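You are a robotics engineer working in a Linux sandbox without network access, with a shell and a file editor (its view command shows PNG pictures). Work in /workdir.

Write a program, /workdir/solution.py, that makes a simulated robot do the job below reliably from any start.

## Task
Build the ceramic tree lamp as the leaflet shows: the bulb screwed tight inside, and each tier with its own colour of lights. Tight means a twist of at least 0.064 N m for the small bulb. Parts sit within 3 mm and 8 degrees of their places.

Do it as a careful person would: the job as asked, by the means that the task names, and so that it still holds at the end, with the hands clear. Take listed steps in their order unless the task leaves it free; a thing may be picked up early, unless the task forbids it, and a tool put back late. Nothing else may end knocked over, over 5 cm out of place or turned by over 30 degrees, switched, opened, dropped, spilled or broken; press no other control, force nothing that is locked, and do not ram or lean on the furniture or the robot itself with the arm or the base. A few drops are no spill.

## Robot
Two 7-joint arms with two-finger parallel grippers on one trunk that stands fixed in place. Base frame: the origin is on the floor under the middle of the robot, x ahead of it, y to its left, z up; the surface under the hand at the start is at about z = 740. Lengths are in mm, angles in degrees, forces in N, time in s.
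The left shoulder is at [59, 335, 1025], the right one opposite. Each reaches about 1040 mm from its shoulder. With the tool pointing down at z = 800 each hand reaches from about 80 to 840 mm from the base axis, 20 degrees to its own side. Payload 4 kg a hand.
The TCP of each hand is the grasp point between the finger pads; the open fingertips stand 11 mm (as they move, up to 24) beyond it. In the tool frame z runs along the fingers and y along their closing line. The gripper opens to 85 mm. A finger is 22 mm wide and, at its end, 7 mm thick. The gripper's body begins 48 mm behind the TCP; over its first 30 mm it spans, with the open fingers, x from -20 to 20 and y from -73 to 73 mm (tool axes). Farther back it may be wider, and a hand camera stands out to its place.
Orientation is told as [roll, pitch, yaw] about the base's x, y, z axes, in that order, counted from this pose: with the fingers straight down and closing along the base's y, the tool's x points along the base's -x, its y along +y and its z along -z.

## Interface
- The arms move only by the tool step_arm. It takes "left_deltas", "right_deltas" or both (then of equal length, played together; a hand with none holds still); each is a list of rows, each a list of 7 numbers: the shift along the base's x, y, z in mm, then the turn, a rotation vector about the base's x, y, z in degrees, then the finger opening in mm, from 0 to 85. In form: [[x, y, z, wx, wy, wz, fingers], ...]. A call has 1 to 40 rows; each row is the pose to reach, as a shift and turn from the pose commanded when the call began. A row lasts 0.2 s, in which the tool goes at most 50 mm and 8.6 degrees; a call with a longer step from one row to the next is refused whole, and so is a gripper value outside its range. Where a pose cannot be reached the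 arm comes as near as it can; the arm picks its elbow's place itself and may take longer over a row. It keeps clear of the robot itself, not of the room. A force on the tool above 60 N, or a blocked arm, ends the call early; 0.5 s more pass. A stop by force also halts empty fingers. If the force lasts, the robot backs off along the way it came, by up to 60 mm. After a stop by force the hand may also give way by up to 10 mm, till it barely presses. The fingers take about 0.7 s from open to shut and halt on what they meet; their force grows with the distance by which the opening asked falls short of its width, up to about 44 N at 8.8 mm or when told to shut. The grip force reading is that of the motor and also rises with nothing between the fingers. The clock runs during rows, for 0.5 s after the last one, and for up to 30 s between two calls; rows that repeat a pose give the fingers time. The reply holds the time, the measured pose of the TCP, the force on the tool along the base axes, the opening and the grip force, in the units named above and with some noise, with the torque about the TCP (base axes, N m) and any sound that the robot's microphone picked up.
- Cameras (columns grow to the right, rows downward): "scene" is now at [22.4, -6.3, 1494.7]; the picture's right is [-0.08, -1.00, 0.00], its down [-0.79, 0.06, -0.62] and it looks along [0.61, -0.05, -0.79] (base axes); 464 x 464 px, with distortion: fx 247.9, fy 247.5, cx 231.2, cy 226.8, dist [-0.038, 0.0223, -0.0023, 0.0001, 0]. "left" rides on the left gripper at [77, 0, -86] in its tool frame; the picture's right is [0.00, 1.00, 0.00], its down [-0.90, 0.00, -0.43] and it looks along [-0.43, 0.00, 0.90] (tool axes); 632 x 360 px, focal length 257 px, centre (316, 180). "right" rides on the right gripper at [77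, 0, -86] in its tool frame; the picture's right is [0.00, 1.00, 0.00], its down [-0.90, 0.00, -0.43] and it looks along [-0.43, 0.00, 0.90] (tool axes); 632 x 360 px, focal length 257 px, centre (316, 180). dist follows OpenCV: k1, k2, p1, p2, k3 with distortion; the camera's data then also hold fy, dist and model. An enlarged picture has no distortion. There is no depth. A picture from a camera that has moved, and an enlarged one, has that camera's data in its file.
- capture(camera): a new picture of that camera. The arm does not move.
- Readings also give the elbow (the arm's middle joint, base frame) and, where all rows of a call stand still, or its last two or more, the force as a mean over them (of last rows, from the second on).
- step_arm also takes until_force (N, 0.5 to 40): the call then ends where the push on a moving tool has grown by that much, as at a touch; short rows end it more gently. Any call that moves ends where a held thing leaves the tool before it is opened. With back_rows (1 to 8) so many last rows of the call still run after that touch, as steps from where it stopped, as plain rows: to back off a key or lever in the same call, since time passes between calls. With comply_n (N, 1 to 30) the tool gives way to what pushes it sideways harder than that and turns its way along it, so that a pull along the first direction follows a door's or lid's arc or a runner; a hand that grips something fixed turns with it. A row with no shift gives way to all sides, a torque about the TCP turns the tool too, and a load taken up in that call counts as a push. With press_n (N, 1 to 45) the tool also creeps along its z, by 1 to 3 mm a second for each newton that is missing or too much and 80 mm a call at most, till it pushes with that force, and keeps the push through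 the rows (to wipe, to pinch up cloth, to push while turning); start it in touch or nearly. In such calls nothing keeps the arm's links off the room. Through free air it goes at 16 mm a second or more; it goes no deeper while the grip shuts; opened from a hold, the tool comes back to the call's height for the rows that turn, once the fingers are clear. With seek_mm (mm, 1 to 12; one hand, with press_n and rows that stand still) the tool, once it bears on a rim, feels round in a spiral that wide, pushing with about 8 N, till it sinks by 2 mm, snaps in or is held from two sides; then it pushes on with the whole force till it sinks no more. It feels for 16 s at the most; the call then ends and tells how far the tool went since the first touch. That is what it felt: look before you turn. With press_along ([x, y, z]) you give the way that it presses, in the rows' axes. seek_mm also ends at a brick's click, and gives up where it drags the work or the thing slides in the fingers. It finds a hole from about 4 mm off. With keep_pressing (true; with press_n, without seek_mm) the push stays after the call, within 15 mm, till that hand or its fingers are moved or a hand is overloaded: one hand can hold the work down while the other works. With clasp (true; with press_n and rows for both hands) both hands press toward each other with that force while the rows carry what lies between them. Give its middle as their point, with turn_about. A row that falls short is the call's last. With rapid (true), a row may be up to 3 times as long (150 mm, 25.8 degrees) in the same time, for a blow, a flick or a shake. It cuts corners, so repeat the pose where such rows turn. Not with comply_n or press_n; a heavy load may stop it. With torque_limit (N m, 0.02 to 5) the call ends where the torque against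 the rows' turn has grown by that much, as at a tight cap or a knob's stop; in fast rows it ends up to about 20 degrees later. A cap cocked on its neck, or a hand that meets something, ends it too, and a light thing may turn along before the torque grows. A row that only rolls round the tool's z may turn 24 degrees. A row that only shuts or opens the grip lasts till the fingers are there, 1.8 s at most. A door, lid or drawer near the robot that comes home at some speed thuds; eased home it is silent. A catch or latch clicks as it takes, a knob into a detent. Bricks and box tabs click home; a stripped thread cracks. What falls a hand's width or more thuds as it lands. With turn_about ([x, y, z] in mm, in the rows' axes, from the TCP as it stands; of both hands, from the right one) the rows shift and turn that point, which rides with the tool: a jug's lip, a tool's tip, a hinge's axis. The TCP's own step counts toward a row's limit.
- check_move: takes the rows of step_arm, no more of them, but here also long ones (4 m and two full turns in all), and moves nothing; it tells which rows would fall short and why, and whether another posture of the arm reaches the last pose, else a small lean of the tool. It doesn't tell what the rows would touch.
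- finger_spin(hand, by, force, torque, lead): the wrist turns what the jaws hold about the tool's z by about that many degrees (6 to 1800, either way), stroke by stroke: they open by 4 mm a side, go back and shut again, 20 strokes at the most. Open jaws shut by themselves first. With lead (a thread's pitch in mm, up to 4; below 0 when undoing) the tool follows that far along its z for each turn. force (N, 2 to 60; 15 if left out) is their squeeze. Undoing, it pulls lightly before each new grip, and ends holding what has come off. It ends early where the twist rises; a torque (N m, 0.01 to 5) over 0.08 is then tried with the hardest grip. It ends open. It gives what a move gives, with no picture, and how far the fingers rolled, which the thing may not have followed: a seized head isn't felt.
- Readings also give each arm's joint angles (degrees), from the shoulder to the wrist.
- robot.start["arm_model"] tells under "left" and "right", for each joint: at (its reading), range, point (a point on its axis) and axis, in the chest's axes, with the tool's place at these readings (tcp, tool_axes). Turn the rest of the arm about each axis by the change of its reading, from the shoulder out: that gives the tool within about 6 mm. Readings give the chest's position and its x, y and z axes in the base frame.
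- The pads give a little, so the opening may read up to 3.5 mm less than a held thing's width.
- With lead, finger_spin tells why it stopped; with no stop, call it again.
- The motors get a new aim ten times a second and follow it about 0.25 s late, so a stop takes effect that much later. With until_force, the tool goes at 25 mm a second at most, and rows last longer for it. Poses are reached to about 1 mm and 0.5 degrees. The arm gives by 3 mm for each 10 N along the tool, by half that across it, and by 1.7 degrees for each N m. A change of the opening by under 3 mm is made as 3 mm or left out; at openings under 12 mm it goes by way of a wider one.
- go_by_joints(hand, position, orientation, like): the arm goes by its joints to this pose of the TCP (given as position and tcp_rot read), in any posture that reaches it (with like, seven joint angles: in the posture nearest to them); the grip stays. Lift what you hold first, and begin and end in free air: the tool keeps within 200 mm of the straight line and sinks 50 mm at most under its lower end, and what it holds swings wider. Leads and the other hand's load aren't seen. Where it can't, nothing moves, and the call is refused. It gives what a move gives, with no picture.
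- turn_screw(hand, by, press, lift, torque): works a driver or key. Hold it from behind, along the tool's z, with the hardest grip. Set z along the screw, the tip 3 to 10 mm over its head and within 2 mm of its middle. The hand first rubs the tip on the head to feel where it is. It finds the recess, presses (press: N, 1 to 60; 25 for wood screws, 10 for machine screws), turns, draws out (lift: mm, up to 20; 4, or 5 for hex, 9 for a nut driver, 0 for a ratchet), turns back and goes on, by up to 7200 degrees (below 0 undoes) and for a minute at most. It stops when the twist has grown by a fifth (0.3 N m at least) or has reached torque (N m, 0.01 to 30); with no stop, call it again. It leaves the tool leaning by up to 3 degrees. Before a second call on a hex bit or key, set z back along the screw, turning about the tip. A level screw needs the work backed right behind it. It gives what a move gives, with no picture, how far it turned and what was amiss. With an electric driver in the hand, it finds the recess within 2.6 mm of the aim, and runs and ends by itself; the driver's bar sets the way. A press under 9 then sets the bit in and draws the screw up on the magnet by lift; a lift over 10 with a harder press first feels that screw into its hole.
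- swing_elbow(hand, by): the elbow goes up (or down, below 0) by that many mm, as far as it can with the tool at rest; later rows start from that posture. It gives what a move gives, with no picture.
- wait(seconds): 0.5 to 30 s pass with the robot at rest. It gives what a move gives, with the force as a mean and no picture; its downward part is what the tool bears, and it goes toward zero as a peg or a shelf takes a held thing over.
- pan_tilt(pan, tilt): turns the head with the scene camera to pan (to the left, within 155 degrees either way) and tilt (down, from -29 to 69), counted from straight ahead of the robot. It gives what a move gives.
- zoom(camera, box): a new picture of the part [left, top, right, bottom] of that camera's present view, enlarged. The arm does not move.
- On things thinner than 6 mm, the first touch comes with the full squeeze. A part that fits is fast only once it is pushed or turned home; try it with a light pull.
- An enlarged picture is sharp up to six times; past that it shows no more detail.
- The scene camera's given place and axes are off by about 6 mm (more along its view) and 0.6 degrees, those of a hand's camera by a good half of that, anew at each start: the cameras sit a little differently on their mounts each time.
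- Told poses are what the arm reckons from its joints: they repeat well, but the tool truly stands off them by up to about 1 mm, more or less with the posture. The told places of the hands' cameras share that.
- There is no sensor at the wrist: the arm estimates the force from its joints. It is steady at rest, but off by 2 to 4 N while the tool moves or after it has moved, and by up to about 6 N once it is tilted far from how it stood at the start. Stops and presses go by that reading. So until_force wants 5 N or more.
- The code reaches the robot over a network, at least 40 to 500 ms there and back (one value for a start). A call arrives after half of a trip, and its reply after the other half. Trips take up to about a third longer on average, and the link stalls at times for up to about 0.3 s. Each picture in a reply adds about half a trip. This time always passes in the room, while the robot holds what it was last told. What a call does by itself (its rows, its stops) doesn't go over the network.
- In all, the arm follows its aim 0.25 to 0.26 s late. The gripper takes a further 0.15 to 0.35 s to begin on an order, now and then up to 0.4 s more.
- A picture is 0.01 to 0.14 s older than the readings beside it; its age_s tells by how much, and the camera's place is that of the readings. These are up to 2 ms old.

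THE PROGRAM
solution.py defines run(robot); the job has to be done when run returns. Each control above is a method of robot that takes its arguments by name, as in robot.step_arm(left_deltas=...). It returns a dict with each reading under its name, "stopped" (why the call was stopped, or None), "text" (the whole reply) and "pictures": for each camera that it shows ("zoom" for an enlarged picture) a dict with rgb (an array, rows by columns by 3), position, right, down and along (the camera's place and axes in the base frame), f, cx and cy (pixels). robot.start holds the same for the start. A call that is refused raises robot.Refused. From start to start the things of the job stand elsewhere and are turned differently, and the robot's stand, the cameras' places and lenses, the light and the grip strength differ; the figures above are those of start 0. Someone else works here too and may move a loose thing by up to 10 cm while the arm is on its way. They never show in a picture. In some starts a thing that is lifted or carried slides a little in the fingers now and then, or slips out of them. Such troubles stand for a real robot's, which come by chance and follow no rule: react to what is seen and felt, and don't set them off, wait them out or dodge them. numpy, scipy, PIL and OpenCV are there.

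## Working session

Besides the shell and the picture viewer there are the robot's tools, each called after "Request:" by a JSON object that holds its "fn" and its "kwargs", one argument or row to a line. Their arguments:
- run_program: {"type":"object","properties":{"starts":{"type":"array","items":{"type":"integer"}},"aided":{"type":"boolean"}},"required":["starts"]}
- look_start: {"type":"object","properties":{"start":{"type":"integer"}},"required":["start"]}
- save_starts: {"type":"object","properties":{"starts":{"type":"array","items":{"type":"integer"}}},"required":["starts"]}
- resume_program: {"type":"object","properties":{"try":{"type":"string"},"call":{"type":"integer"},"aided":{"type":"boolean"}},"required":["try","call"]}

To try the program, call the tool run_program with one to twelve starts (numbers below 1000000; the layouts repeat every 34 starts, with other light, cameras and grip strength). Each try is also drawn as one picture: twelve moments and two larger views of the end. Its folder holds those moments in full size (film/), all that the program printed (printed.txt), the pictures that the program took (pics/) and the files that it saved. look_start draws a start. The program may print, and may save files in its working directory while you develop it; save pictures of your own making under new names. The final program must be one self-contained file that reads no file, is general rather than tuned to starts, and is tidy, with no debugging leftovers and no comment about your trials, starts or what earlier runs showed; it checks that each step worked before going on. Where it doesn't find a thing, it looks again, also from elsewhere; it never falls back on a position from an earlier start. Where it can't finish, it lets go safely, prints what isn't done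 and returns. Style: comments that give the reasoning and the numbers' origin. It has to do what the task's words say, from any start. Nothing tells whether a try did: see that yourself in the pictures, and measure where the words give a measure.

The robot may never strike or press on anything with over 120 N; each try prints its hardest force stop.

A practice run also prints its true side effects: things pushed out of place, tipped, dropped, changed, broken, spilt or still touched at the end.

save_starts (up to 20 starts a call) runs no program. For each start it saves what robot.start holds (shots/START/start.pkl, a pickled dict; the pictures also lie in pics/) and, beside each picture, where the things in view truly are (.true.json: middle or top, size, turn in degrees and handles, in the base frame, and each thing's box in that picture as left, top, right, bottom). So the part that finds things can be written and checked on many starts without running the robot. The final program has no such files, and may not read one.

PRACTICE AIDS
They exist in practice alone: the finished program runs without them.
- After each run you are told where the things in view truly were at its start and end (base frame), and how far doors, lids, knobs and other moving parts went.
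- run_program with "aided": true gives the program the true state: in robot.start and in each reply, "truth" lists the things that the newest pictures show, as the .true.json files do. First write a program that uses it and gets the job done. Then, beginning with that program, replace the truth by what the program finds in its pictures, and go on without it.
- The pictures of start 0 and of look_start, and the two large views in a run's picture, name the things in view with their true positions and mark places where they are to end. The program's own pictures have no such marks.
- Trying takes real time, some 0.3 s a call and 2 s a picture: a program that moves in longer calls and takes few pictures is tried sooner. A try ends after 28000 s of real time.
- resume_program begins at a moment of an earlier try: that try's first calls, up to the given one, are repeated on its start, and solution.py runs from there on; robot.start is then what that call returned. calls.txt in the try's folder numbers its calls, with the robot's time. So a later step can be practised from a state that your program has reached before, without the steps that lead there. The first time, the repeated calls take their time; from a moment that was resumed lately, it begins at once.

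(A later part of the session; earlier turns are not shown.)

```bash
cd /workdir && wc -l dev/src/*.py && cat dev/build.sh dev/v.py
```

```text
  110 dev/src/a_head.py
  216 dev/src/b_view.py
  186 dev/src/c_arm.py
  107 dev/src/d_parts.py
  159 dev/src/e_find.py
   66 dev/src/f_room.py
  227 dev/src/g_bench.py
  103 dev/src/h_plan.py
  106 dev/src/i_hands.py
 1280 total
#!/bin/bash
# build.sh [extra files...] -> solution.py
cd /workdir; cat dev/src/*.py "$@" > solution.py; python3 -m py_compile solution.py
import sys,pickle,json,glob; sys.path.insert(0,'/workdir/dev')
from PIL import Image
for _f in sorted(glob.glob('/workdir/dev/src/*.py')): exec(compile(open(_f).read(),_f,'exec'))
np.set_printoptions(precision=2,suppress=True,linewidth=200)
def load(f,fix=None):
    p=json.load(open(f.replace('.png','.json'))); p['rgb']=np.array(Image.open(f).convert('RGB')); return View(p,fix or Frame())
def show(ims,cols=3,w=None,out='/workdir/dev/z.png'):
    a=[]
    for x in ims:
        x=np.asarray(x)
        if x.dtype!=np.uint8: x=(np.clip(x,0,1)*255).astype(np.uint8) if x.max()<=1.5 else np.clip(x,0,255).astype(np.uint8)
        x=Image.fromarray(x).convert('RGB')
        a.append(x.resize((w,int(x.height*w/x.width)),Image.LANCZOS) if w else x)
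    w=max(x.width for x in a); h=max(x.height for x in a); W=Image.new('RGB',(w*min(cols,len(a)),h*((len(a)+cols-1)//cols)))
    for i,x in enumerate(a): W.paste(x,((i%cols)*w,(i//cols)*h))
    W.save(out)
def overlay(v,pieces,im=None,col=(255,0,255)):
    im=v.rgb.copy() if im is None else im
    for pc in pieces: cv2.polylines(im,[cv2.convexHull((v.project(pc)*16).astype(np.int32))],True,col,1,cv2.LINE_AA,4)
    return im
def offline(view,white=None):
    B=Bench.__new__(Bench); B.loose=[];B.tree=[];B.arms=[]; B.centre=view.at_height(view.size/2,790); view.white=white_of(view.rgb) if white is None else white; B.take_in_fixtures(view); return B
class FakeArm(Arm):
    def __init__(s,side):
        s.side=side; s.sign=1 if side=='left' else -1; s.shoulder=np.array([59.,335*s.sign,1025]); s.fix=Frame(); s.grip=40; s.load=None; s.white=1
def offline(view,white=None):
    B=Worker.__new__(Worker); B.loose=[];B.tree=[];B.arms=[FakeArm('left'),FakeArm('right')]; B.busy=None; B.centre=view.at_height(view.size/2,790); view.white=white_of(view.rgb) if white is None else white; B.take_in_fixtures(view); B.survey(view)
    B.table=ConvexHull(np.vstack([B.leaflet[:2],*B.tray.pieces,*(t.pose.p for t in B.loose)])[:,:2]).equations; return B
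def dplan(p):
    if p is None: return 'NONE'
    pl=p.goal*(p.thing.pose.inverse()*p.grasp); a=turn_and_lean(p.grasp); b=turn_and_lean(pl); return f"{p.thing.kind[:3]}:{p.arm.side[0]}{p.cost:.1f} t{wrap(a[0]-p.arm.outward(p.grasp.p)):.0f} l{a[1]:.0f} > t{wrap(b[0]-p.arm.outward(pl.p)):.0f} l{b[1]:.0f}"
```

```bash
cd /workdir && cat dev/src/a_head.py dev/src/b_view.py
```

```text
"""Builds the ceramic tree lamp.  Lengths are in mm, angles in degrees, forces in N."""
import collections
import functools
import itertools
import math

import cv2
import numpy as np
from scipy.optimize import least_squares
from scipy.spatial import ConvexHull, KDTree
from scipy.spatial.distance import cdist
from scipy.spatial.transform import Rotation

TABLE = 740.0                       # height of the table top, from the task
UP = np.array([0.0, 0.0, 1.0])


class Trouble(Exception):
    """A step did not work out."""


class NoWay(Trouble):
    """No free way was found; nothing has moved."""


# ---------------------------------------------------------------- geometry

def about(axis, angle):
    """The matrix of a turn about one of the axes 'x', 'y', 'z'."""
    c, s = math.cos(math.radians(angle)), math.sin(math.radians(angle))
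    return np.array({'x': [[1, 0, 0], [0, c, -s], [0, s, c]],
                     'y': [[c, 0, s], [0, 1, 0], [-s, 0, c]],
                     'z': [[c, -s, 0], [s, c, 0], [0, 0, 1]]}[axis])


def turned(vector):
    return Rotation.from_rotvec(vector, degrees=True).as_matrix()


def wrap(angle, period=360.0):
    return (angle + period / 2) % period - period / 2


def bearing(v):
    return math.degrees(math.atan2(v[1], v[0]))


def heading(angle):
    return about('z', angle)[:, 0]


def norm(v):
    return float(np.linalg.norm(v))


def unit(v):
    return v / max(norm(v), 1e-9)


def angle_between(a, b):
    return math.degrees(math.acos(min(1.0, max(-1.0, float(unit(a) @ unit(b))))))


def circle(radius, z=0.0, count=24, x=0.0, y=0.0):
    a = np.linspace(0, 2 * np.pi, count, endpoint=False)
    return np.c_[x + radius * np.cos(a), y + radius * np.sin(a), np.full(count, float(z))]


class Frame:
    """A place p and axes R (as columns); frame(points) maps points out of the frame."""

    def __init__(self, p=(0, 0, 0), R=None):
        self.p = np.array(p, float)
        self.R = np.eye(3) if R is None else np.array(R, float)

    def __call__(self, points):
        return np.asarray(points, float) @ self.R.T + self.p

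    def __mul__(self, other):
        return Frame(self(other.p), self.R @ other.R)

    def inverse(self):
        return Frame(-self.R.T @ self.p, self.R.T)

    def shifted(self, by):
        return Frame(self.p + by, self.R)

    @property
    def yaw(self):
        return bearing(self.R[:, 0])

    @property
    def tilt(self):
        return angle_between(self.R[:, 2], UP)


def standing(p, yaw=0.0):
    return Frame(p, about('z', yaw))


def tool_pose(p, turn, lean=0.0):
    """A hand with level closing line.  Its camera is on the side `turn`, and the
    fingers point away from straight down by `lean` towards that side."""
    return Frame(p, about('z', turn) @ about('y', -lean) @ np.diag([1.0, -1.0, -1.0]))


def turn_and_lean(pose):
    turn = bearing(pose.R[:, 1]) + 90
    return wrap(turn), math.degrees(math.atan2(pose.R[:, 2] @ heading(turn), -pose.R[2, 2]))


# ---------------------------------------------------------------- pictures

UNKNOWN = 2                         # in a mask: neither the colour nor its absence can be seen here


def white_of(rgb):
    """A camera's colour cast, from the palest pixels that are not burnt out: the leaflet and the base."""
    pixels = rgb.reshape(-1, 3).astype(np.float32)
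    pixels = pixels[pixels.max(1) < 253]
    white = pixels[pixels.min(1) >= np.percentile(pixels.min(1), 98.5)].mean(0)
    return white / white[1]


class View:
    """A picture without distortion and the camera that took it, which truly sits at `fix` in its told frame."""

    def __init__(self, picture, fix=Frame(), white=1.0):
        self.rgb, self.white = np.asarray(picture['rgb']), white
        self.size = np.array(self.rgb.shape[1::-1])
        self.told = Frame(picture['position'], np.array([picture[k] for k in ('right', 'down', 'along')]).T)
        self.camera = self.told * fix
        self.f = float(picture['f'])
        self.middle = np.array([picture['cx'], picture['cy']]) - 0.5        # pixel 0 spans 0 to 1
        self.hidden = np.zeros(self.rgb.shape[:2], np.uint8)                # what the hand covers

    def project(self, points):
        seen = (np.asarray(points, float) - self.camera.p) @ self.camera.R
        return self.f * seen[..., :2] / np.maximum(seen[..., 2:], 1) + self.middle

    def rays(self, uv):
        uv = (np.asarray(uv, float) - self.middle) / self.f
        return np.concatenate([uv, np.ones_like(uv[..., :1])], -1) @ self.camera.R.T

    def at_height(self, uv, z):
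        rays = self.rays(uv)
        return self.camera.p + rays * (z - self.camera.p[2]) / np.minimum(rays[..., 2:], -1e-3)

    def scale(self, point):
        """Pixels to the mm at that point."""
        return self.f / max(1.0, (point - self.camera.p) @ self.camera.R[:, 2])

    def shows(self, points):
        uv = self.project(points)
        inside = np.all((uv > 0) & (uv < self.size - 1), axis=-1)
        u, v = np.moveaxis(np.clip(uv, 0, self.size - 1).astype(int), -1, 0)
        return inside & (self.hidden[v, u] == 0)

    def sample(self, image, points):
        """The image's values at a two-dimensional array of points."""
        return cv2.remap(image, self.project(points).astype(np.float32), None, cv2.INTER_LINEAR)

    def paint(self, image, pieces, value, wider=0):
        """Paints the outlines of convex pieces into an image of the picture's size."""
        for piece in pieces:
            outline = cv2.convexHull(np.clip(self.project(piece), -9999, 9999).astype(np.int32))
            cv2.fillConvexPoly(image, outline, value)
            if wider:
                cv2.polylines(image, [outline], True, value, 2 * int(wider) + 1)

    def channels(self):
        return np.moveaxis(cv2.GaussianBlur(self.rgb.astype(np.float32), (0, 0), 0.8) / self.white, 2, 0) + 2

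    def pale(self):
        """Bright for white and for wood, dark for holes and strong colours."""
        return np.ascontiguousarray(np.minimum(self.channels[0], self.channels[1]))

    def mask(self, colour):
        """Where the picture has this colour.  The bounds are ratios, which shade hardly changes,
        and lie midway between the parts' colours and those of the table and the tray."""
        r, g, b = self.channels
        bright = np.percentile(r[::4, ::4], 85)
        found = {'red': lambda: (r > 2.1 * g) & (r > 2.3 * b) & (r > 0.2 * bright),
                 'blue': lambda: (b > 1.4 * g) & (b > 1.5 * r) & (b > 0.12 * bright),
                 'yellow': lambda: (g > 0.5 * r) & (g < r) & (((r + g) / 2 - 2 * b > 0.28 * bright)
                                                              | (g < 0.74 * r) & (b < 0.39 * r) & (r > 0.8 * bright)),
                 'green': lambda: (g > 1.2 * r) & (g > 1.15 * b) & (g > 0.07 * bright),
                 'white': lambda: (b > 0.78 * r) & (abs(g - r) < 0.16 * g) & (g > 0.6 * bright)}[colour]()
        return np.where(self.hidden, UNKNOWN, found).astype(np.uint8)


def plane_grid(frame, half, step):
    """Points on a square in the frame's xy plane: rows along y, columns along x."""
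    line = np.arange(-round(half / step), round(half / step) + 1) * step
    x, y = np.meshgrid(line, line)
    return frame(np.stack([x, y, 0 * x], -1))


def hole_map(view, grid, step, radius):
    """How much each point of the grid looks like a dark hole with a pale rim all round, 0 to 1."""
    flat = view.sample(view.pale, grid)
    reach = math.ceil(1.9 * radius / step)
    y, x = np.mgrid[-reach:reach + 1, -reach:reach + 1] * step
    rim = (np.hypot(x, y) > 1.3 * radius) & (np.hypot(x, y) < 1.9 * radius)

    def mean(region):
        return cv2.filter2D(flat, -1, region.astype(np.float32) / region.sum())

    rims = np.min([mean(rim & (side >= 0)) for side in (x, -x, y, -y)], axis=0)
    return np.maximum(rims - mean(np.hypot(x, y) < 0.85 * radius), 0) / (rims + 25) * view.shows(grid)


def fit_ring(view, frame, radius, dark_inside=True):
    """The middle of a round edge near the frame's origin and in its xy plane, or None."""
    ways, radii = circle(1, count=48), np.linspace(0.6, 1.4, 41) * radius
    middle = np.zeros(3)
    for _ in range(3):
        spokes = frame(middle + ways[:, None] * radii[:, None])
        rise = np.gradient(cv2.GaussianBlur(view.sample(view.pale, spokes), (7, 1), 0), axis=1)
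        rise *= 1 if dark_inside else -1
        edge = radii[rise.argmax(1)]
        usable = (rise.max(1) > 0.25 * np.percentile(rise.max(1), 75)) & view.shows(spokes).all(1)
        terms, slop = np.c_[ways[:, :2], np.ones(48)], 0.04 * radius + 0.3 / view.scale(frame.p)
        weight = usable * 1.0
        for width in (6, 4, 2, 1, 1):
            x, y, size = np.linalg.lstsq(terms * weight[:, None], edge * weight, rcond=None)[0]
            miss = np.abs(terms @ (x, y, size) - edge)
            weight = usable / (1 + (miss / (width * slop)) ** 2)
        middle = middle + (x, y, 0)
    if np.mean(usable & (miss < 1.5 * slop)) < 0.6 or abs(size / radius - 1) > 0.22:
        return None
    return frame(middle)


def find_hole(view, frame, radius, within):
    """The middle of a dark round hole up to `within` from the frame's origin, or None."""
    step = radius / 5
    grid = plane_grid(frame, within + 2 * radius, step)
    score = hole_map(view, grid, step, radius) * (np.linalg.norm(grid - frame.p, axis=-1) <= within)
    if score.max() < 0.25:
        return None
    return fit_ring(view, Frame(grid.reshape(-1, 3)[score.argmax()], frame.R), radius)


def fit_outline(view, mask, pieces, pose_of, spread):
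    """Fits the outline of convex pieces to a mask.  pose_of(x) is their pose for the unknowns
    x, which are expected within `spread` of 0.  Returns the pose and the overlap, 0 to 1."""
    first = pose_of(np.zeros(len(spread)))
    corners = view.project(first(np.vstack(pieces)))
    span = np.ptp(corners, axis=0).max()
    low = np.maximum(corners.min(0) - 0.3 * span, 0).astype(int)
    high = np.minimum(corners.max(0) + 0.3 * span, view.size).astype(int)
    if (high - low).min() < 4:
        return first, 0.0
    cell = max(1.0, span / 48)                      # 48 cells along the thing are plenty
    size = np.maximum(2, (high - low) / cell).astype(int)
    seen, hidden = (cv2.resize((mask[low[1]:high[1], low[0]:high[0]] == value).astype(np.float32), tuple(size),
                               interpolation=cv2.INTER_AREA) for value in (1, UNKNOWN))
    cells = (np.argwhere(hidden < 0.2)[:, ::-1] + 0.5) * (high - low) / size + low - 0.5

    def depth(pose):
        """How far each cell lies outside the outline, in cells."""
        nearest = np.full(len(cells), np.inf)
        for piece in pieces:
            uv = view.project(pose(piece))
            hull = uv[cv2.convexHull(uv.astype(np.float32), returnPoints=False)[:, 0]]
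            sides = np.roll(hull, -1, 0) - hull
            normals = sides[:, ::-1] * (1, -1) / np.maximum(np.hypot(*sides.T), 1e-9)[:, None]
            nearest = np.minimum(nearest, (cells @ normals.T - (hull * normals).sum(1)).max(1))
        return nearest / cell

    if len(cells) < 20:
        return first, 0.0
    x = np.zeros(len(spread))
    for blur in (3.0, 0.8):
        soft = cv2.GaussianBlur(seen, (0, 0), blur) / (cv2.GaussianBlur(1 - hidden, (0, 0), blur) + 1e-3)
        soft = soft[hidden < 0.2]
        x = least_squares(lambda x: np.r_[0.5 - 0.5 * np.tanh(0.85 * depth(pose_of(x)) / blur) - soft, x / spread],
                          x, x_scale=spread, max_nfev=12, ftol=1e-3).x
    inside, seen = depth(pose_of(x)) < 0, seen[hidden < 0.2]
    return pose_of(x), float(seen[inside].sum() / max(inside.sum() + seen[~inside].sum(), 12))


def find_pattern(view, frame, half, radius, pattern, merit):
    """Looks for a pattern of dark holes up to `half` from the frame, in its xy plane.  Of the
    poses that fit, the one with the most holes plus merit(pose) wins.  Returns it, fitted to the
    holes' exact middles, and those by their number in the pattern; or None and no holes."""
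    step = radius / 4
    grid = plane_grid(frame, half, step)
    score = hole_map(view, grid, step, radius)
    spots = grid[(score > 0.3) & (score == cv2.dilate(score, np.ones((13, 13), np.uint8)))]
    apart = cdist(pattern, pattern)
    pitch = apart[apart > 0].min()
    best, pose = 0, None
    for i, j in np.argwhere(abs(cdist(spots, spots) - pitch) < 1 + 0.04 * pitch):
        for k, m in np.argwhere(abs(apart - pitch) < 0.1) if i < j else ():
            R = about('z', bearing(spots[j] - spots[i]) - bearing(pattern[m] - pattern[k]))
            trial = Frame((spots[i] + spots[j] - R @ (pattern[k] + pattern[m])) / 2, R)
            value = np.exp(-(cdist(trial(pattern), spots).min(1) / 5) ** 2).sum()
            if value + 3 > best and (value := value + merit(trial)) > best:
                best, pose = value, trial
    if pose is None:
        return None, {}
    holes = {k: find_hole(view, standing(p), radius, 5) for k, p in enumerate(pose(pattern))}
    holes = {k: p for k, p in holes.items() if p is not None}
    if len(holes) < 2:
        return None, {}
    model, seen = pattern[list(holes)], np.array(list(holes.values()))
    a, b = (points[:, :2] @ (1, 1j) for points in (model - model.mean(0), seen - seen.mean(0)))
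    R = about('z', np.angle(np.vdot(a, b), deg=True))
    return Frame(seen.mean(0) - R @ model.mean(0), R), holes


def blobs(mask, least):
    """The connected parts of a mask with at least that many pixels, as (u, v) lists, largest first."""
    count, labels, stats, _ = cv2.connectedComponentsWithStats(mask)
    large = sorted((i for i in range(1, count) if stats[i, 4] >= least), key=lambda i: -stats[i, 4])
    return [np.argwhere(labels == i)[:, ::-1] for i in large]


def filled(mask):
    """The mask without its holes."""
    outlines, _ = cv2.findContours(mask, cv2.RETR_EXTERNAL, cv2.CHAIN_APPROX_SIMPLE)
    return cv2.drawContours(np.zeros_like(mask), outlines, -1, 1, cv2.FILLED)
```

```bash
cd /workdir && cat dev/src/c_arm.py dev/src/d_parts.py
```

```text
# ---------------------------------------------------------------- the arms

UPPER_ARM, FOREARM, HAND_LENGTH = 420.8, 314.4, 309.3       # from robot.start["arm_model"]
# The hand camera in the tool frame, as the task gives it (columns: right, down, along).
CAMERA = Frame([77, 0, -86], np.array([[0, 1, 0], [-0.9028, 0, -0.43], [-0.43, 0, 0.9028]]).T)
PICTURE = (632, 360)


def fingertips(opening):
    """How far the fingertips stand beyond the TCP: 11 when open, 24 when shut (57 mm links)."""
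    return math.sqrt(57.2 ** 2 - (opening / 2 - 5.4) ** 2) - 32.5


@functools.cache
def hand_boxes(opening):
    """The hand as boxes in the tool frame, (low corner, high corner) each: from the task's figures and
    from pictures by the other hand.  The first six are the fingers' ends; the pads have round corners."""
    w, tip = opening / 2, fingertips(opening)
    finger = [(-11, 11, w, w + 7.5, tip - 37.5, tip - 2.5), (-8, 8, w, w + 7.5, tip - 6, tip),
              (-7.5, 7.5, w, w + 14, tip - 45, tip - 6), (-20, 20, w, w + 36, -48, tip - 39)]
    boxes = [box for x0, x1, y0, y1, z0, z1 in finger for box in ((x0, x1, y0, y1, z0, z1), (x0, x1, -y1, -y0, z0, z1))]
    boxes += [(-20, 20, -min(73, w + 42), min(73, w + 42), -100, -48),      # body
              (-46, 46, -46, 46, -355, -85),                                # wrist
              (65, 97, -15, 15, -116, -76), (30, 70, -15, 15, -130, -95),   # camera and its bracket
              (35, 85, -47, 47, -200, -126), (-52, -30, -25, 25, -127, -83)]
    return np.array(boxes, float).reshape(-1, 3, 2).transpose(0, 2, 1)


def box_corners(boxes):
    return np.array([block(*box.T.ravel()) for box in boxes])


class Link:
    """The robot, with its newest readings."""

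    def __init__(self, robot):
        self.robot = robot
        self.readings = dict(robot.start)

    def call(self, control, **arguments):
        reply = getattr(self.robot, control)(**arguments)
        self.readings.update(reply)
        return reply


class Arm:
    def __init__(self, link, side):
        self.link, self.side = link, side
        self.sign = 1 if side == 'left' else -1
        self.shoulder = np.array([59.0, 335.0 * self.sign, 1025.0])
        self.aim = self.pose                # rows count from the commanded pose
        self.grip = 85.0
        self.focal = link.robot.start['pictures'][side]['f']
        self.fix = Frame()                  # true camera in the told one; see calibrate()
        self.white = None                   # the camera's colour cast, known once it is calibrated
        self.load = None                    # the thing in the fingers, with its pose in the tool frame

    def read(self, name):
        return np.array(self.link.readings[f'{self.side}_{name}'], float)

    @property
    def pose(self):
        turn = Rotation.from_euler('xyz', self.read('tcp_rot'), degrees=True).as_matrix()
        return Frame(self.read('position'), turn @ np.diag([-1.0, 1.0, -1.0]))

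    @property
    def opening(self):
        return float(self.read('grip_width'))

    def outward(self, p):
        return bearing(np.asarray(p)[:2] - self.shoulder[:2])

    def elbow_for(self, wrist):
        """The elbow's highest place for this place of the wrist."""
        far, way = norm(wrist - self.shoulder), unit(wrist - self.shoulder)
        along = (UPPER_ARM ** 2 - FOREARM ** 2 + far ** 2) / (2 * far)
        height = math.sqrt(max(UPPER_ARM ** 2 - along ** 2, 1.0))
        return self.shoulder + along * way + height * unit(UP - way[2] * way)

    def slack(self, pose):
        """How far the pose is, elbow up, from the nearest limit of the arm, in degrees or
        their like; below 0 it is not to be used.  The bounds keep 10 to 20 degrees off the
        joints' ends and off the straight wrist, where the last joints would spin."""
        wrist = pose.p - HAND_LENGTH * pose.R[:, 2]
        far = norm(wrist - self.shoulder)
        stretch = min(728 - far, (far - 275) / 2, (norm((wrist - self.shoulder)[:2]) - 150) / 2)
        if stretch < 0:
            return stretch
        forearm = unit(wrist - self.elbow_for(wrist))
        elbow_axis = heading(self.outward(wrist) + 90)
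        wrist_axis = unit(np.cross(forearm, pose.R[:, 2]))
        bend = angle_between(forearm, pose.R[:, 2])
        return min(stretch, 107 - bend, bend - 12, (105 - angle_between(elbow_axis, wrist_axis)) / 2,
                   155 - angle_between(wrist_axis, -pose.R[:, 1]))

    def between(self, a, b, fineness=1):
        """Poses from a to b, a row (or a part of one) apart.  The camera never swings through the side that
        faces the shoulder, where the last joint has its ends."""
        ends = []
        for pose in (a, b):
            turn, lean = turn_and_lean(pose)
            out = self.outward(pose.p - HAND_LENGTH * pose.R[:, 2])
            ends.append(np.r_[pose.p, out + wrap(turn - out), lean])
        step = ends[1] - ends[0]
        count = max(1, math.ceil(fineness * max(norm(step[:3]) / 36, norm(step[3:]) / 7)))
        rows = [ends[0] + step * i / count for i in range(1, count)]
        return [tool_pose(r[:3], r[3], r[4]) for r in rows] + [b]

    def rows(self, poses):
        return [[*map(float, pose.p - self.aim.p),
                 *map(float, Rotation.from_matrix(pose.R @ self.aim.R.T).as_rotvec(degrees=True)),
                 float(self.grip)] for pose in poses]

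    def step(self, poses, **options):
        """One call of step_arm.  Returns why it was stopped, or None."""
        reply = self.link.call('step_arm', **{self.side + '_deltas': self.rows(poses)}, **options)
        pose = self.pose
        on_aim = norm(pose.p - poses[-1].p) < 2.5 or 'out of reach' not in reply['text']
        self.aim = poses[-1] if on_aim and not reply['stopped'] and 'press_n' not in options else pose
        return reply['stopped'] or (None if on_aim else 'out of reach')

    def follow(self, poses):
        """Runs through the poses in free air, in calls that turn by less than 140 degrees."""
        for first in range(0, len(poses), 18):
            stopped = self.step(poses[first:first + 18])
            if stopped:
                raise Trouble(f'the {self.side} arm stopped: {stopped}')

    def go(self, pose):
        self.follow(self.between(self.aim, pose))

    def line(self, pose, row):
        """Poses on the straight way to a near pose, `row` mm apart."""
        turn = Rotation.from_matrix(pose.R @ self.aim.R.T).as_rotvec(degrees=True)
        count = min(40, max(1, math.ceil(max(norm(pose.p - self.aim.p) / row, norm(turn) / 5))))
        return [Frame(self.aim.p + (pose.p - self.aim.p) * i / count, turned(turn * i / count) @ self.aim.R)
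                for i in range(1, count + 1)]

    def fingers(self, opening):
        self.grip = opening
        self.step([self.aim])

    def rest(self, seconds=0.5):
        self.link.call('wait', seconds=seconds)

    def raise_elbow(self):
        """The arm lets its elbow drift; a low one would sweep the table."""
        pose = self.pose
        sunk = self.elbow_for(pose.p - HAND_LENGTH * pose.R[:, 2])[2] - self.read('elbow')[2]
        if sunk > 60:
            self.link.call('swing_elbow', hand=self.side, by=float(sunk - 15))

    def unwind(self):
        """Turns the last joint to the middle of its range, rising clear of the table."""
        model = self.link.robot.start['arm_model'][self.side]
        turn = -model['at'][6] * np.sign(model['axis'][6][2])
        start, count = self.aim, 24
        rise = max(0.0, TABLE + 340 - start.p[2])
        self.follow([Frame(start.p + UP * rise * min(1, i / 4), about('z', turn * i / count) @ start.R)
                     for i in range(1, count + 1)])

    def camera(self, pose=None):
        return (pose or self.pose) * CAMERA * self.fix

    def pose_to_see(self, target, distance, turn, lean):
        """The pose that has the target 15 degrees above the picture's middle, clear of the fingers."""
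        R = tool_pose((0, 0, 0), turn, lean).R
        return Frame(target - R @ CAMERA(distance * unit(np.array([0, -0.27, 1.0]))), R)

    def look(self, points=None):
        """A picture, enlarged to these points as far as it stays sharp; without points, the whole view."""
        box = [0, 0, *PICTURE]
        if points is not None:
            seen = self.camera().inverse()(points)
            uv = self.focal * seen[:, :2] / np.maximum(seen[:, 2:], 1) + np.array(PICTURE) / 2
            low, high = np.clip(uv.min(0), 0, PICTURE), np.clip(uv.max(0), 0, PICTURE)
            half = np.array(PICTURE) / 2 * min(1.0, max(1 / 6, *((high - low) / PICTURE)))
            middle = np.clip((low + high) / 2, half, PICTURE - half)
            box = [int(round(v)) for v in (*(middle - half), *(middle + half))]
        picture = self.link.call('zoom', camera=self.side, box=box)['pictures']['zoom']
        view = View(picture, self.fix, white_of(picture['rgb']) if self.white is None else self.white)
        fingers = box_corners(hand_boxes(round(self.opening))[:8])
        view.paint(view.hidden, self.pose(fingers), 1, wider=0.012 * view.f)
        return view


# ---------------------------------------------------------------- the parts
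# All sizes were measured on the parts, in pictures of the hand cameras.  A part's frame has its
# origin at the middle of its foot and z along its axis.

def lathe(*profile, x=0.0, y=0.0):
    """A round, convex piece from (height, radius) pairs."""
    return np.vstack([circle(radius, z, 20, x, y) for z, radius in profile])


def block(x0, x1, y0, y1, z0, z1):
    return np.array(list(itertools.product((x0, x1), (y0, y1), (z0, z1))), float)


def skin_of(pieces, spacing):
    """Points on the faces of convex pieces, about `spacing` apart."""
    points = []
    for piece in pieces:
        for corners in piece[ConvexHull(piece).simplices]:
            count = math.ceil(cdist(corners, corners).max() / spacing * 1.5)
            shares = np.array([(i, j, count - i - j) for i in range(count + 1) for j in range(count + 1 - i)])
            points.append(shares @ corners / count)
    points = np.vstack([*pieces, *points])
    return points[np.unique(np.round(points / spacing), axis=0, return_index=True)[1]]


class Shape:
    """A part's colour and convex pieces.  It is held where it is `width` wide, at the height `grip`
    on its axis, with the fingertips one of `depths` beyond that point, from any of so many `sides`.
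    `fallen` is how it is turned when it lies on its side."""

    def __init__(self, colour, pieces, **measures):
        self.colour, self.pieces = colour, pieces
        corners = np.vstack(pieces)
        self.height, self.radius = corners[:, 2].max(), np.hypot(*corners[:, :2].T).max()
        self.skin = skin_of(pieces, 3.5 if self.radius < 50 else 5)
        self.__dict__.update(measures)


def tier(skirt, waist, shoulder, collar, sockets, socket_yaw):
    """A tier from its outline's (height, radius) pairs.  The next part rests on the shoulder, round
    the square collar, which is 12 high.  The sockets' tops are at the (height, radius) given."""
    half, (rim, out) = collar / 2, sockets
    sockets = np.array([out * heading(socket_yaw + 90 * i) + rim * UP for i in range(4)])
    pieces = [lathe((0, skirt), (5, skirt), waist), lathe(waist, shoulder),
              block(-half, half, -half, half, shoulder[0], shoulder[0] + 12)]
    pieces += [lathe((5, 7.5), (rim, 7.5), x=x, y=y) for x, y, _ in sockets]
    return Shape('green', pieces, shoulder=shoulder[0], sockets=sockets,
                 width=collar, grip=shoulder[0] + 9, depths=(7, 5, 3), sides=4)


def star_point(angle):
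    """One of the star's five points, 12 thick; the star's middle is 33 above its foot."""
    flat = [(0, 0)] + [(r * math.sin(math.radians(angle + a)), r * math.cos(math.radians(angle + a)))
                       for r, a in ((10.5, -36), (22, 0), (10.5, 36))]
    return np.array([(x, y, 33 + z) for x, z in flat for y in (-5.8, 5.8)])


STEM = 11.0                         # length of the stems of the lights and of the star
HOLE = 2.8                          # radius of the holes for them
LIGHTS = ('red', 'yellow', 'blue')
TIERS = ('large', 'medium', 'small')
SHAPES = {
    'base': Shape('white', [lathe((0, 61), (20, 60.5), (34, 46)), block(-23, 23, -23, 23, 34, 46)], shoulder=34.0),
    'large': tier(76, (20, 52), (48, 34), 40, (20, 70), 0),
    'medium': tier(61, (20, 40), (46, 27), 31, (20.3, 52), 45),
    'small': tier(43, (19, 25), (44, 18), 20, (21.3, 36), 0),
    'tip': Shape('green', [lathe((0, 26.5), (3, 26.5), (26, 13)), lathe((26, 13), (42, 8.5))],
                 width=24.0, grip=34, depths=(4,), sides=8),
    'star': Shape('yellow', [lathe((0, 2.3), (STEM, 2.3)), lathe((STEM, 5.7), (24, 5.7))]
                  + [star_point(72 * i) for i in range(5)], width=12.0, grip=34, depths=(8, 4), sides=2,
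                  fallen=about('x', 90)),
    'bulb': Shape('white', [lathe((0, 3.5), (2.5, 6.2), (16, 6.2)),
                            lathe((16, 6.5), (23.5, 10.8), (45, 10.8), (55, 6), (58.5, 1.5))],
                  width=21.6, grip=35, depths=(8, 6, 4, 2), sides=24, fallen=about('y', -90)),
    **{colour: Shape(colour, [lathe((0, 2.4), (STEM, 2.4)),
                              lathe((STEM, 5.9), (20, 6.2), (24, 5.6), (29, 4), (33, 2.3), (37, 0.5))],
                     width=12.4, grip=19, depths=(5.5, 3.5, 2), sides=24, fallen=about('y', -90))
       for colour in LIGHTS},
    # The wooden tray has its origin in its top face, amid the twelve holes, and x towards the star.
    'tray': Shape(None, [block(-185, 185, -44, 44, -18, 0)]),
}
TRAY_TOP = TABLE + 18
TRAY_HOLES = np.array([(43.0 * (i - 2.5), y, 0) for i in range(6) for y in (-21.5, 21.5)])
TRAY_BULB_HOLE = np.array([-158.0, 0, 0])
TRAY_STAR_HOLE = np.array([158.0, 0, 0])
STOCK = {kind: 4 if kind in LIGHTS else 1 for kind in SHAPES if kind != 'tray'}


class Thing:
    def __init__(self, kind, pose):
        self.kind, self.shape, self.pose = kind, SHAPES[kind], pose

    def __str__(self):
        return self.kind + (' light' if self.kind in LIGHTS else ' tier' if self.kind in TIERS else '')

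    @property
    def middle(self):
        return self.pose(UP * self.shape.height / 2)

    @property
    def pieces(self):
        return [self.pose(piece) for piece in self.shape.pieces]

    @property
    def skin(self):
        return self.pose(self.shape.skin)
```

```bash
cd /workdir && cat dev/src/e_find.py dev/src/f_room.py
```

```text
# ---------------------------------------------------------------- finding things in a picture

def find_tray(view, near, half):
    """The tray by its twelve holes.  The wide hole for the bulb tells its ends apart."""
    def wide_hole(pose):
        hole, rim = (view.sample(view.pale, pose(TRAY_BULB_HOLE + circle(r))[None]).mean() for r in (4, 14))
        return 3 * max(0.0, 1 - hole / max(rim, 1)) * view.shows(pose(TRAY_BULB_HOLE))

    pose, holes = find_pattern(view, standing((*near[:2], TRAY_TOP)), half, 3.0, TRAY_HOLES, wide_hole)
    return pose if len(holes) >= 5 else None


def find_leaflet(view):
    """The leaflet's corners (foot left, foot right, top right, top left): it is the white
    patch with the most green drawn on it, and stands on the table, leaning back."""
    white, green = view.mask('white'), view.mask('green')
    outlines, _ = cv2.findContours(white, cv2.RETR_EXTERNAL, cv2.CHAIN_APPROX_NONE)
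    outlines = [o for o in outlines if cv2.contourArea(o) > 0.02 * white.size]
    if not outlines:
        return None
    points = max(outlines, key=lambda o: green[cv2.drawContours(0 * white, [o], 0, 1, cv2.FILLED) > 0].sum())
    points = np.c_[points[:, 0], np.ones(len(points))]
    sides = []
    for _ in range(4):              # the longest straight runs; other white things may touch it
        lines = np.cross(points[::10], np.roll(points, -120, 0)[::10])
        lines /= np.maximum(np.hypot(*lines[:, :2].T), 1e-9)[:, None]
        on = np.abs(lines @ points.T) < 2.5
        run = points[on[on.sum(1).argmax()], :2]
        du, dv, u, v = cv2.fitLine(run.astype(np.float32), cv2.DIST_HUBER, 0, 0.01, 0.01)[:, 0]
        line = np.array([dv, -du, du * v - dv * u])
        sides.append((line, run.mean(0)))
        points = points[np.abs(points @ line) > 8]
    (top, _), *rest, (foot, _) = sorted(sides, key=lambda side: side[1][1])
    left, right = (line for line, _ in sorted(rest, key=lambda side: side[1][0]))
    uv = np.cross([foot, foot, top, top], [left, right, right, left])
    uv = uv[:, :2] / uv[:, 2:]
    feet = view.at_height(uv[:2], TABLE)
    along = feet[1] - feet[0]
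    up = np.cross(np.cross(*view.rays(uv[[0, 3]])), np.cross(*view.rays(uv[[1, 2]])))    # where the sides meet
    normal = np.cross(along, up)
    rays = view.rays(uv)
    corners = view.camera.p + rays * ((feet[0] - view.camera.p) @ normal / (rays @ normal))[:, None]
    return corners if 200 < norm(along) < 500 and 100 < corners[2:, 2].mean() - TABLE < 450 else None


def read_colours(view, corners):
    """The colours of the lights for the large, medium and small tier.  The leaflet has a heading
    and three rows of four steps; steps 4, 6 and 8 show the new lights in their upper half."""
    def amount(colour, step):
        row, column = divmod(step - 1, 4)
        across, down = np.meshgrid(0.02 + 0.24 * (column + np.linspace(0.1, 0.98, 80)),
                                   0.105 + 0.29 * (row + np.linspace(0, 0.6, 50)))
        points = corners[3] + across[..., None] * (corners[2] - corners[3]) + down[..., None] * (corners[0] - corners[3])
        return int(view.sample(masks[colour], points).sum())

    masks = {colour: view.mask(colour) for colour in LIGHTS}
    return max(itertools.permutations(LIGHTS), key=lambda order: sum(map(amount, order, (4, 6, 8))))


def fit_on_level(view, mask, thing):
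    """Fits a part's outline by sliding and turning it on its level.  Returns the part and the overlap."""
    pose, pivot = thing.pose, thing.middle
    turns = thing.kind == 'star' or pose.tilt > 20
    pieces = thing.shape.pieces[:3] if thing.kind in TIERS else thing.shape.pieces
    if thing.kind in ('star', 'bulb', *LIGHTS) and pose.tilt < 20 and pose.p[2] > TABLE + 4:
        pieces = pieces[1:]                             # its stem or thread is in a hole

    def pose_of(x):
        R = about('z', x[2] if turns else 0)
        return Frame(pivot + (x[0], x[1], 0) + R @ (pose.p - pivot), R @ pose.R)

    pose, overlap = fit_outline(view, mask, pieces, pose_of, np.array([15.0, 15.0, 30.0][:3 if turns else 2]))
    return Thing(thing.kind, pose), overlap


def identify(view, mask, uv, kinds, tray):
    """Which of these kinds of part shows at a pixel, and how it rests on the table or the tray.
    Returns the part and how well its outline overlaps the mask."""
    def resting(kind, R, level):
        shape = SHAPES[kind]
        foot = level - (np.vstack(shape.pieces) @ R[2]).min()
        offset = R[:, 2] * shape.height * (0.6 if kind in ('star', *LIGHTS) else 0.4 if kind in TIERS else 0.5)
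        return Thing(kind, Frame(view.at_height(uv, foot + offset[2]) - offset, R))

    def trial(kind, R):
        thing = resting(kind, R, TABLE)
        over_tray = resting(kind, R, TRAY_TOP - STEM * (thing.pose.tilt < 20))
        if kind in ('star', 'bulb', *LIGHTS) and np.all(np.abs(tray.inverse()(over_tray.middle)[:2]) < (185, 40)):
            thing = over_tray
        return fit_on_level(view, mask, thing)

    upright = [trial(kind, about('z', tray.yaw * (kind == 'star'))) for kind in kinds if kind != 'bulb']
    thing, overlap = max(upright, key=lambda fit: fit[1], default=(None, 0.0))
    if overlap < 0.85:
        fallen = [trial(kind, about('z', way) @ SHAPES[kind].fallen) for kind in kinds
                  if hasattr(SHAPES[kind], 'fallen') for way in range(0, 360, 60)]
        other, better = max(fallen, key=lambda fit: fit[1], default=(None, 0.0))
        if better > overlap + 0.08:
            return other, better
    return thing, overlap


def fit_tier(view, kind, near, within):
    """A level tier by the holes of its sockets, which are bored from the foot of a 1.2 chamfer."""
    pattern = SHAPES[kind].sockets - 1.2 * UP
    pose, holes = find_pattern(view, standing(near.p + pattern[0, 2] * UP), SHAPES[kind].radius + within, HOLE,
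                               pattern, lambda pose: 1 - norm(pose.p - near.p) / within)
    if pose is None or norm(pose.p - near.p) > within:
        return None
    return standing(pose.p, near.yaw + wrap(pose.yaw - near.yaw, 90))


def fit_base(view, near, within):
    """The base by its dark socket, and its turn (but for quarter turns) by the faint edges of its square boss."""
    top = find_hole(view, standing(near.p + 46 * UP), 10.0, within)
    if top is None:
        return None
    along, out = np.meshgrid(np.linspace(-17, 17, 35), np.arange(18, 28, 0.4))
    side = np.stack([out, along, 0 * out], -1)

    def edges(yaw):
        levels = [view.sample(view.pale, standing(top, yaw + 90 * k)(side)) for k in range(4)]
        return sum(np.abs(np.median(level[2:] - level[:-2], axis=1)).max() for level in levels)

    yaws = np.arange(-45, 45)
    scores = np.array([edges(near.yaw + yaw) for yaw in yaws])
    peak = np.maximum(scores - (scores.max() + np.median(scores)) / 2, 0)
    return standing(top - 46 * UP, near.yaw + np.angle(peak @ np.exp(4j * np.radians(yaws)), deg=True) / 4)


def fit_tip(view, near, within):
    """The tip by the hole in its white cap.  Eight lobes give its turn but for 45 degrees; the square
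    recess underneath lies as the square in that hole does, which has green slivers along its sides."""
    top = find_hole(view, standing(near.p + 42 * UP), 4.0, within)
    if top is None:
        return None
    ways = circle(1, count=96)

    def wave(image, middle, radii, count):
        ring = view.sample(image, middle + ways * radii[:, None, None]).mean(0)
        return np.angle(ring @ (ways[:, :2] @ (1, 1j)) ** count, deg=True) / count

    r, g, b = view.channels
    lobes = wave((view.mask('green') == 1).astype(np.float32), top - 39 * UP, np.linspace(22, 28, 13), 8)
    square = wave((g - r) / (g + r + 30), top - 0.5 * UP, np.linspace(2.8, 3.8, 6), 4)
    return standing(top - 42 * UP, square + wrap(lobes - square, 45))


def fit_exactly(view, thing, tray, within):
    """The pose of an upright base, tier or tip by its holes, or None.  The star, whose glossy
    outline is unsure, goes by the hole that it stands in.  Other parts keep their pose."""
    if thing.kind == 'star' and thing.pose.tilt < 20 and norm((tray(TRAY_STAR_HOLE) - thing.pose.p)[:2]) < 10:
        return standing(tray(TRAY_STAR_HOLE) - STEM * UP, thing.pose.yaw)
    if thing.kind in TIERS:
        return fit_tier(view, thing.kind, thing.pose, within)
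    if thing.kind in ('base', 'tip') and thing.pose.tilt < 20:
        return (fit_base if thing.kind == 'base' else fit_tip)(view, thing.pose, within)
    return thing.pose

# ---------------------------------------------------------------- keeping clear

def clearance(pose, opening, points, load=None):
    """The least gap between the hand, with its load, and the points or the table; 25 at the most.
    Behind the fingers' ends 6 more are kept, as the hand's shape is known less well there."""
    boxes = hand_boxes(round(opening))
    spare = np.where(np.arange(len(boxes)) < 6, 0, 6)
    lowest = (boxes * pose.R[2]).min(1).sum(1) + pose.p[2] - spare
    gaps = [25.0, lowest.min() - TABLE]
    local = pose.inverse()(points[points[:, 2] > lowest.min() - 25])
    local = local[np.all((local > (-83, -110, -390)) & (local < (128, 110, 50)), axis=1), None]
    if len(local):
        outside = np.maximum(np.maximum(boxes[:, 0] - local, local - boxes[:, 1]), 0)
        gaps.append((np.sqrt((outside ** 2).sum(2).min(0)) - spare).min())
    if load:
        held, shape = pose * load.pose, load.shape
        x, y, z = held.inverse()(points).T
        beside, beyond = np.hypot(x, y) - shape.radius, np.maximum(-z, z - shape.height)
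        gaps.append(np.hypot(np.maximum(beside, 0), np.maximum(beyond, 0)).min())
        gaps.append((held(np.vstack(shape.pieces))[:, 2]).min() - TABLE)
    return min(gaps)


def forearm_gap(arm, pose, points):
    """The gap between the forearm, 55 in radius with its joints, and the points."""
    wrist = pose.p - HAND_LENGTH * pose.R[:, 2]
    forearm = arm.elbow_for(wrist) - wrist
    near = points[points[:, 2] > wrist[2] - 120] - wrist
    along = np.clip(near @ forearm / (forearm @ forearm), 0, 1)
    return np.linalg.norm(near - along[:, None] * forearm, axis=1).min(initial=200) - 55


def is_free(arm, pose, points, gap, opening=None, load=None):
    return (arm.slack(pose) >= 0 and clearance(pose, arm.grip if opening is None else opening, points, load) >= gap
            and forearm_gap(arm, pose, points) >= 20)


def route(arm, goal, points):
    """A free way to the goal: up, across and down.  It is as low and straight as can be, so that a
    thing that slips out has not far to fall; else it bends towards the shoulder or away."""
    start = arm.aim
    gap = min(14, *(clearance(pose, arm.grip, points, arm.load) - 2 for pose in (start, goal)))
    slack = min(0, arm.slack(start), arm.slack(goal)) - 3

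    def at_level(pose, z):
        return pose.shifted(UP * max(0, z - pose.p[2]))

    def is_open(a, b):
        return all(arm.slack(pose) >= slack and clearance(pose, arm.grip, points, arm.load) >= gap
                   and forearm_gap(arm, pose, points) >= 10 for pose in arm.between(a, b, 2))

    direct = arm.between(start, goal)
    turn, lean = turn_and_lean(direct[(len(direct) - 1) // 2])
    middle = (start.p + goal.p) / 2
    inward = heading(arm.outward(middle) + 180)
    ways = itertools.product(range(0, 360, 24), (0, 70, -70, 150, -150, 240))
    for rise, detour in sorted(ways, key=lambda way: way[0] + 0.6 * abs(way[1])):
        z = min(start.p[2], goal.p[2]) + rise
        stops = [start, at_level(start, z), at_level(goal, z), goal]
        if detour:
            stops.insert(2, at_level(tool_pose(middle + detour * inward, turn, np.clip(lean, -10, 25)), z))
        legs = [(a, b) for a, b in itertools.pairwise(stops) if norm(a.p - b.p) + norm(a.R - b.R) > 1e-6]
        if all(arm.slack(stop) >= slack for stop in stops) and all(is_open(a, b) for a, b in legs):
            return [pose for a, b in legs for pose in (*arm.between(a, b), b)][:-1]
    raise NoWay(f'the {arm.side} arm has no free way')
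```

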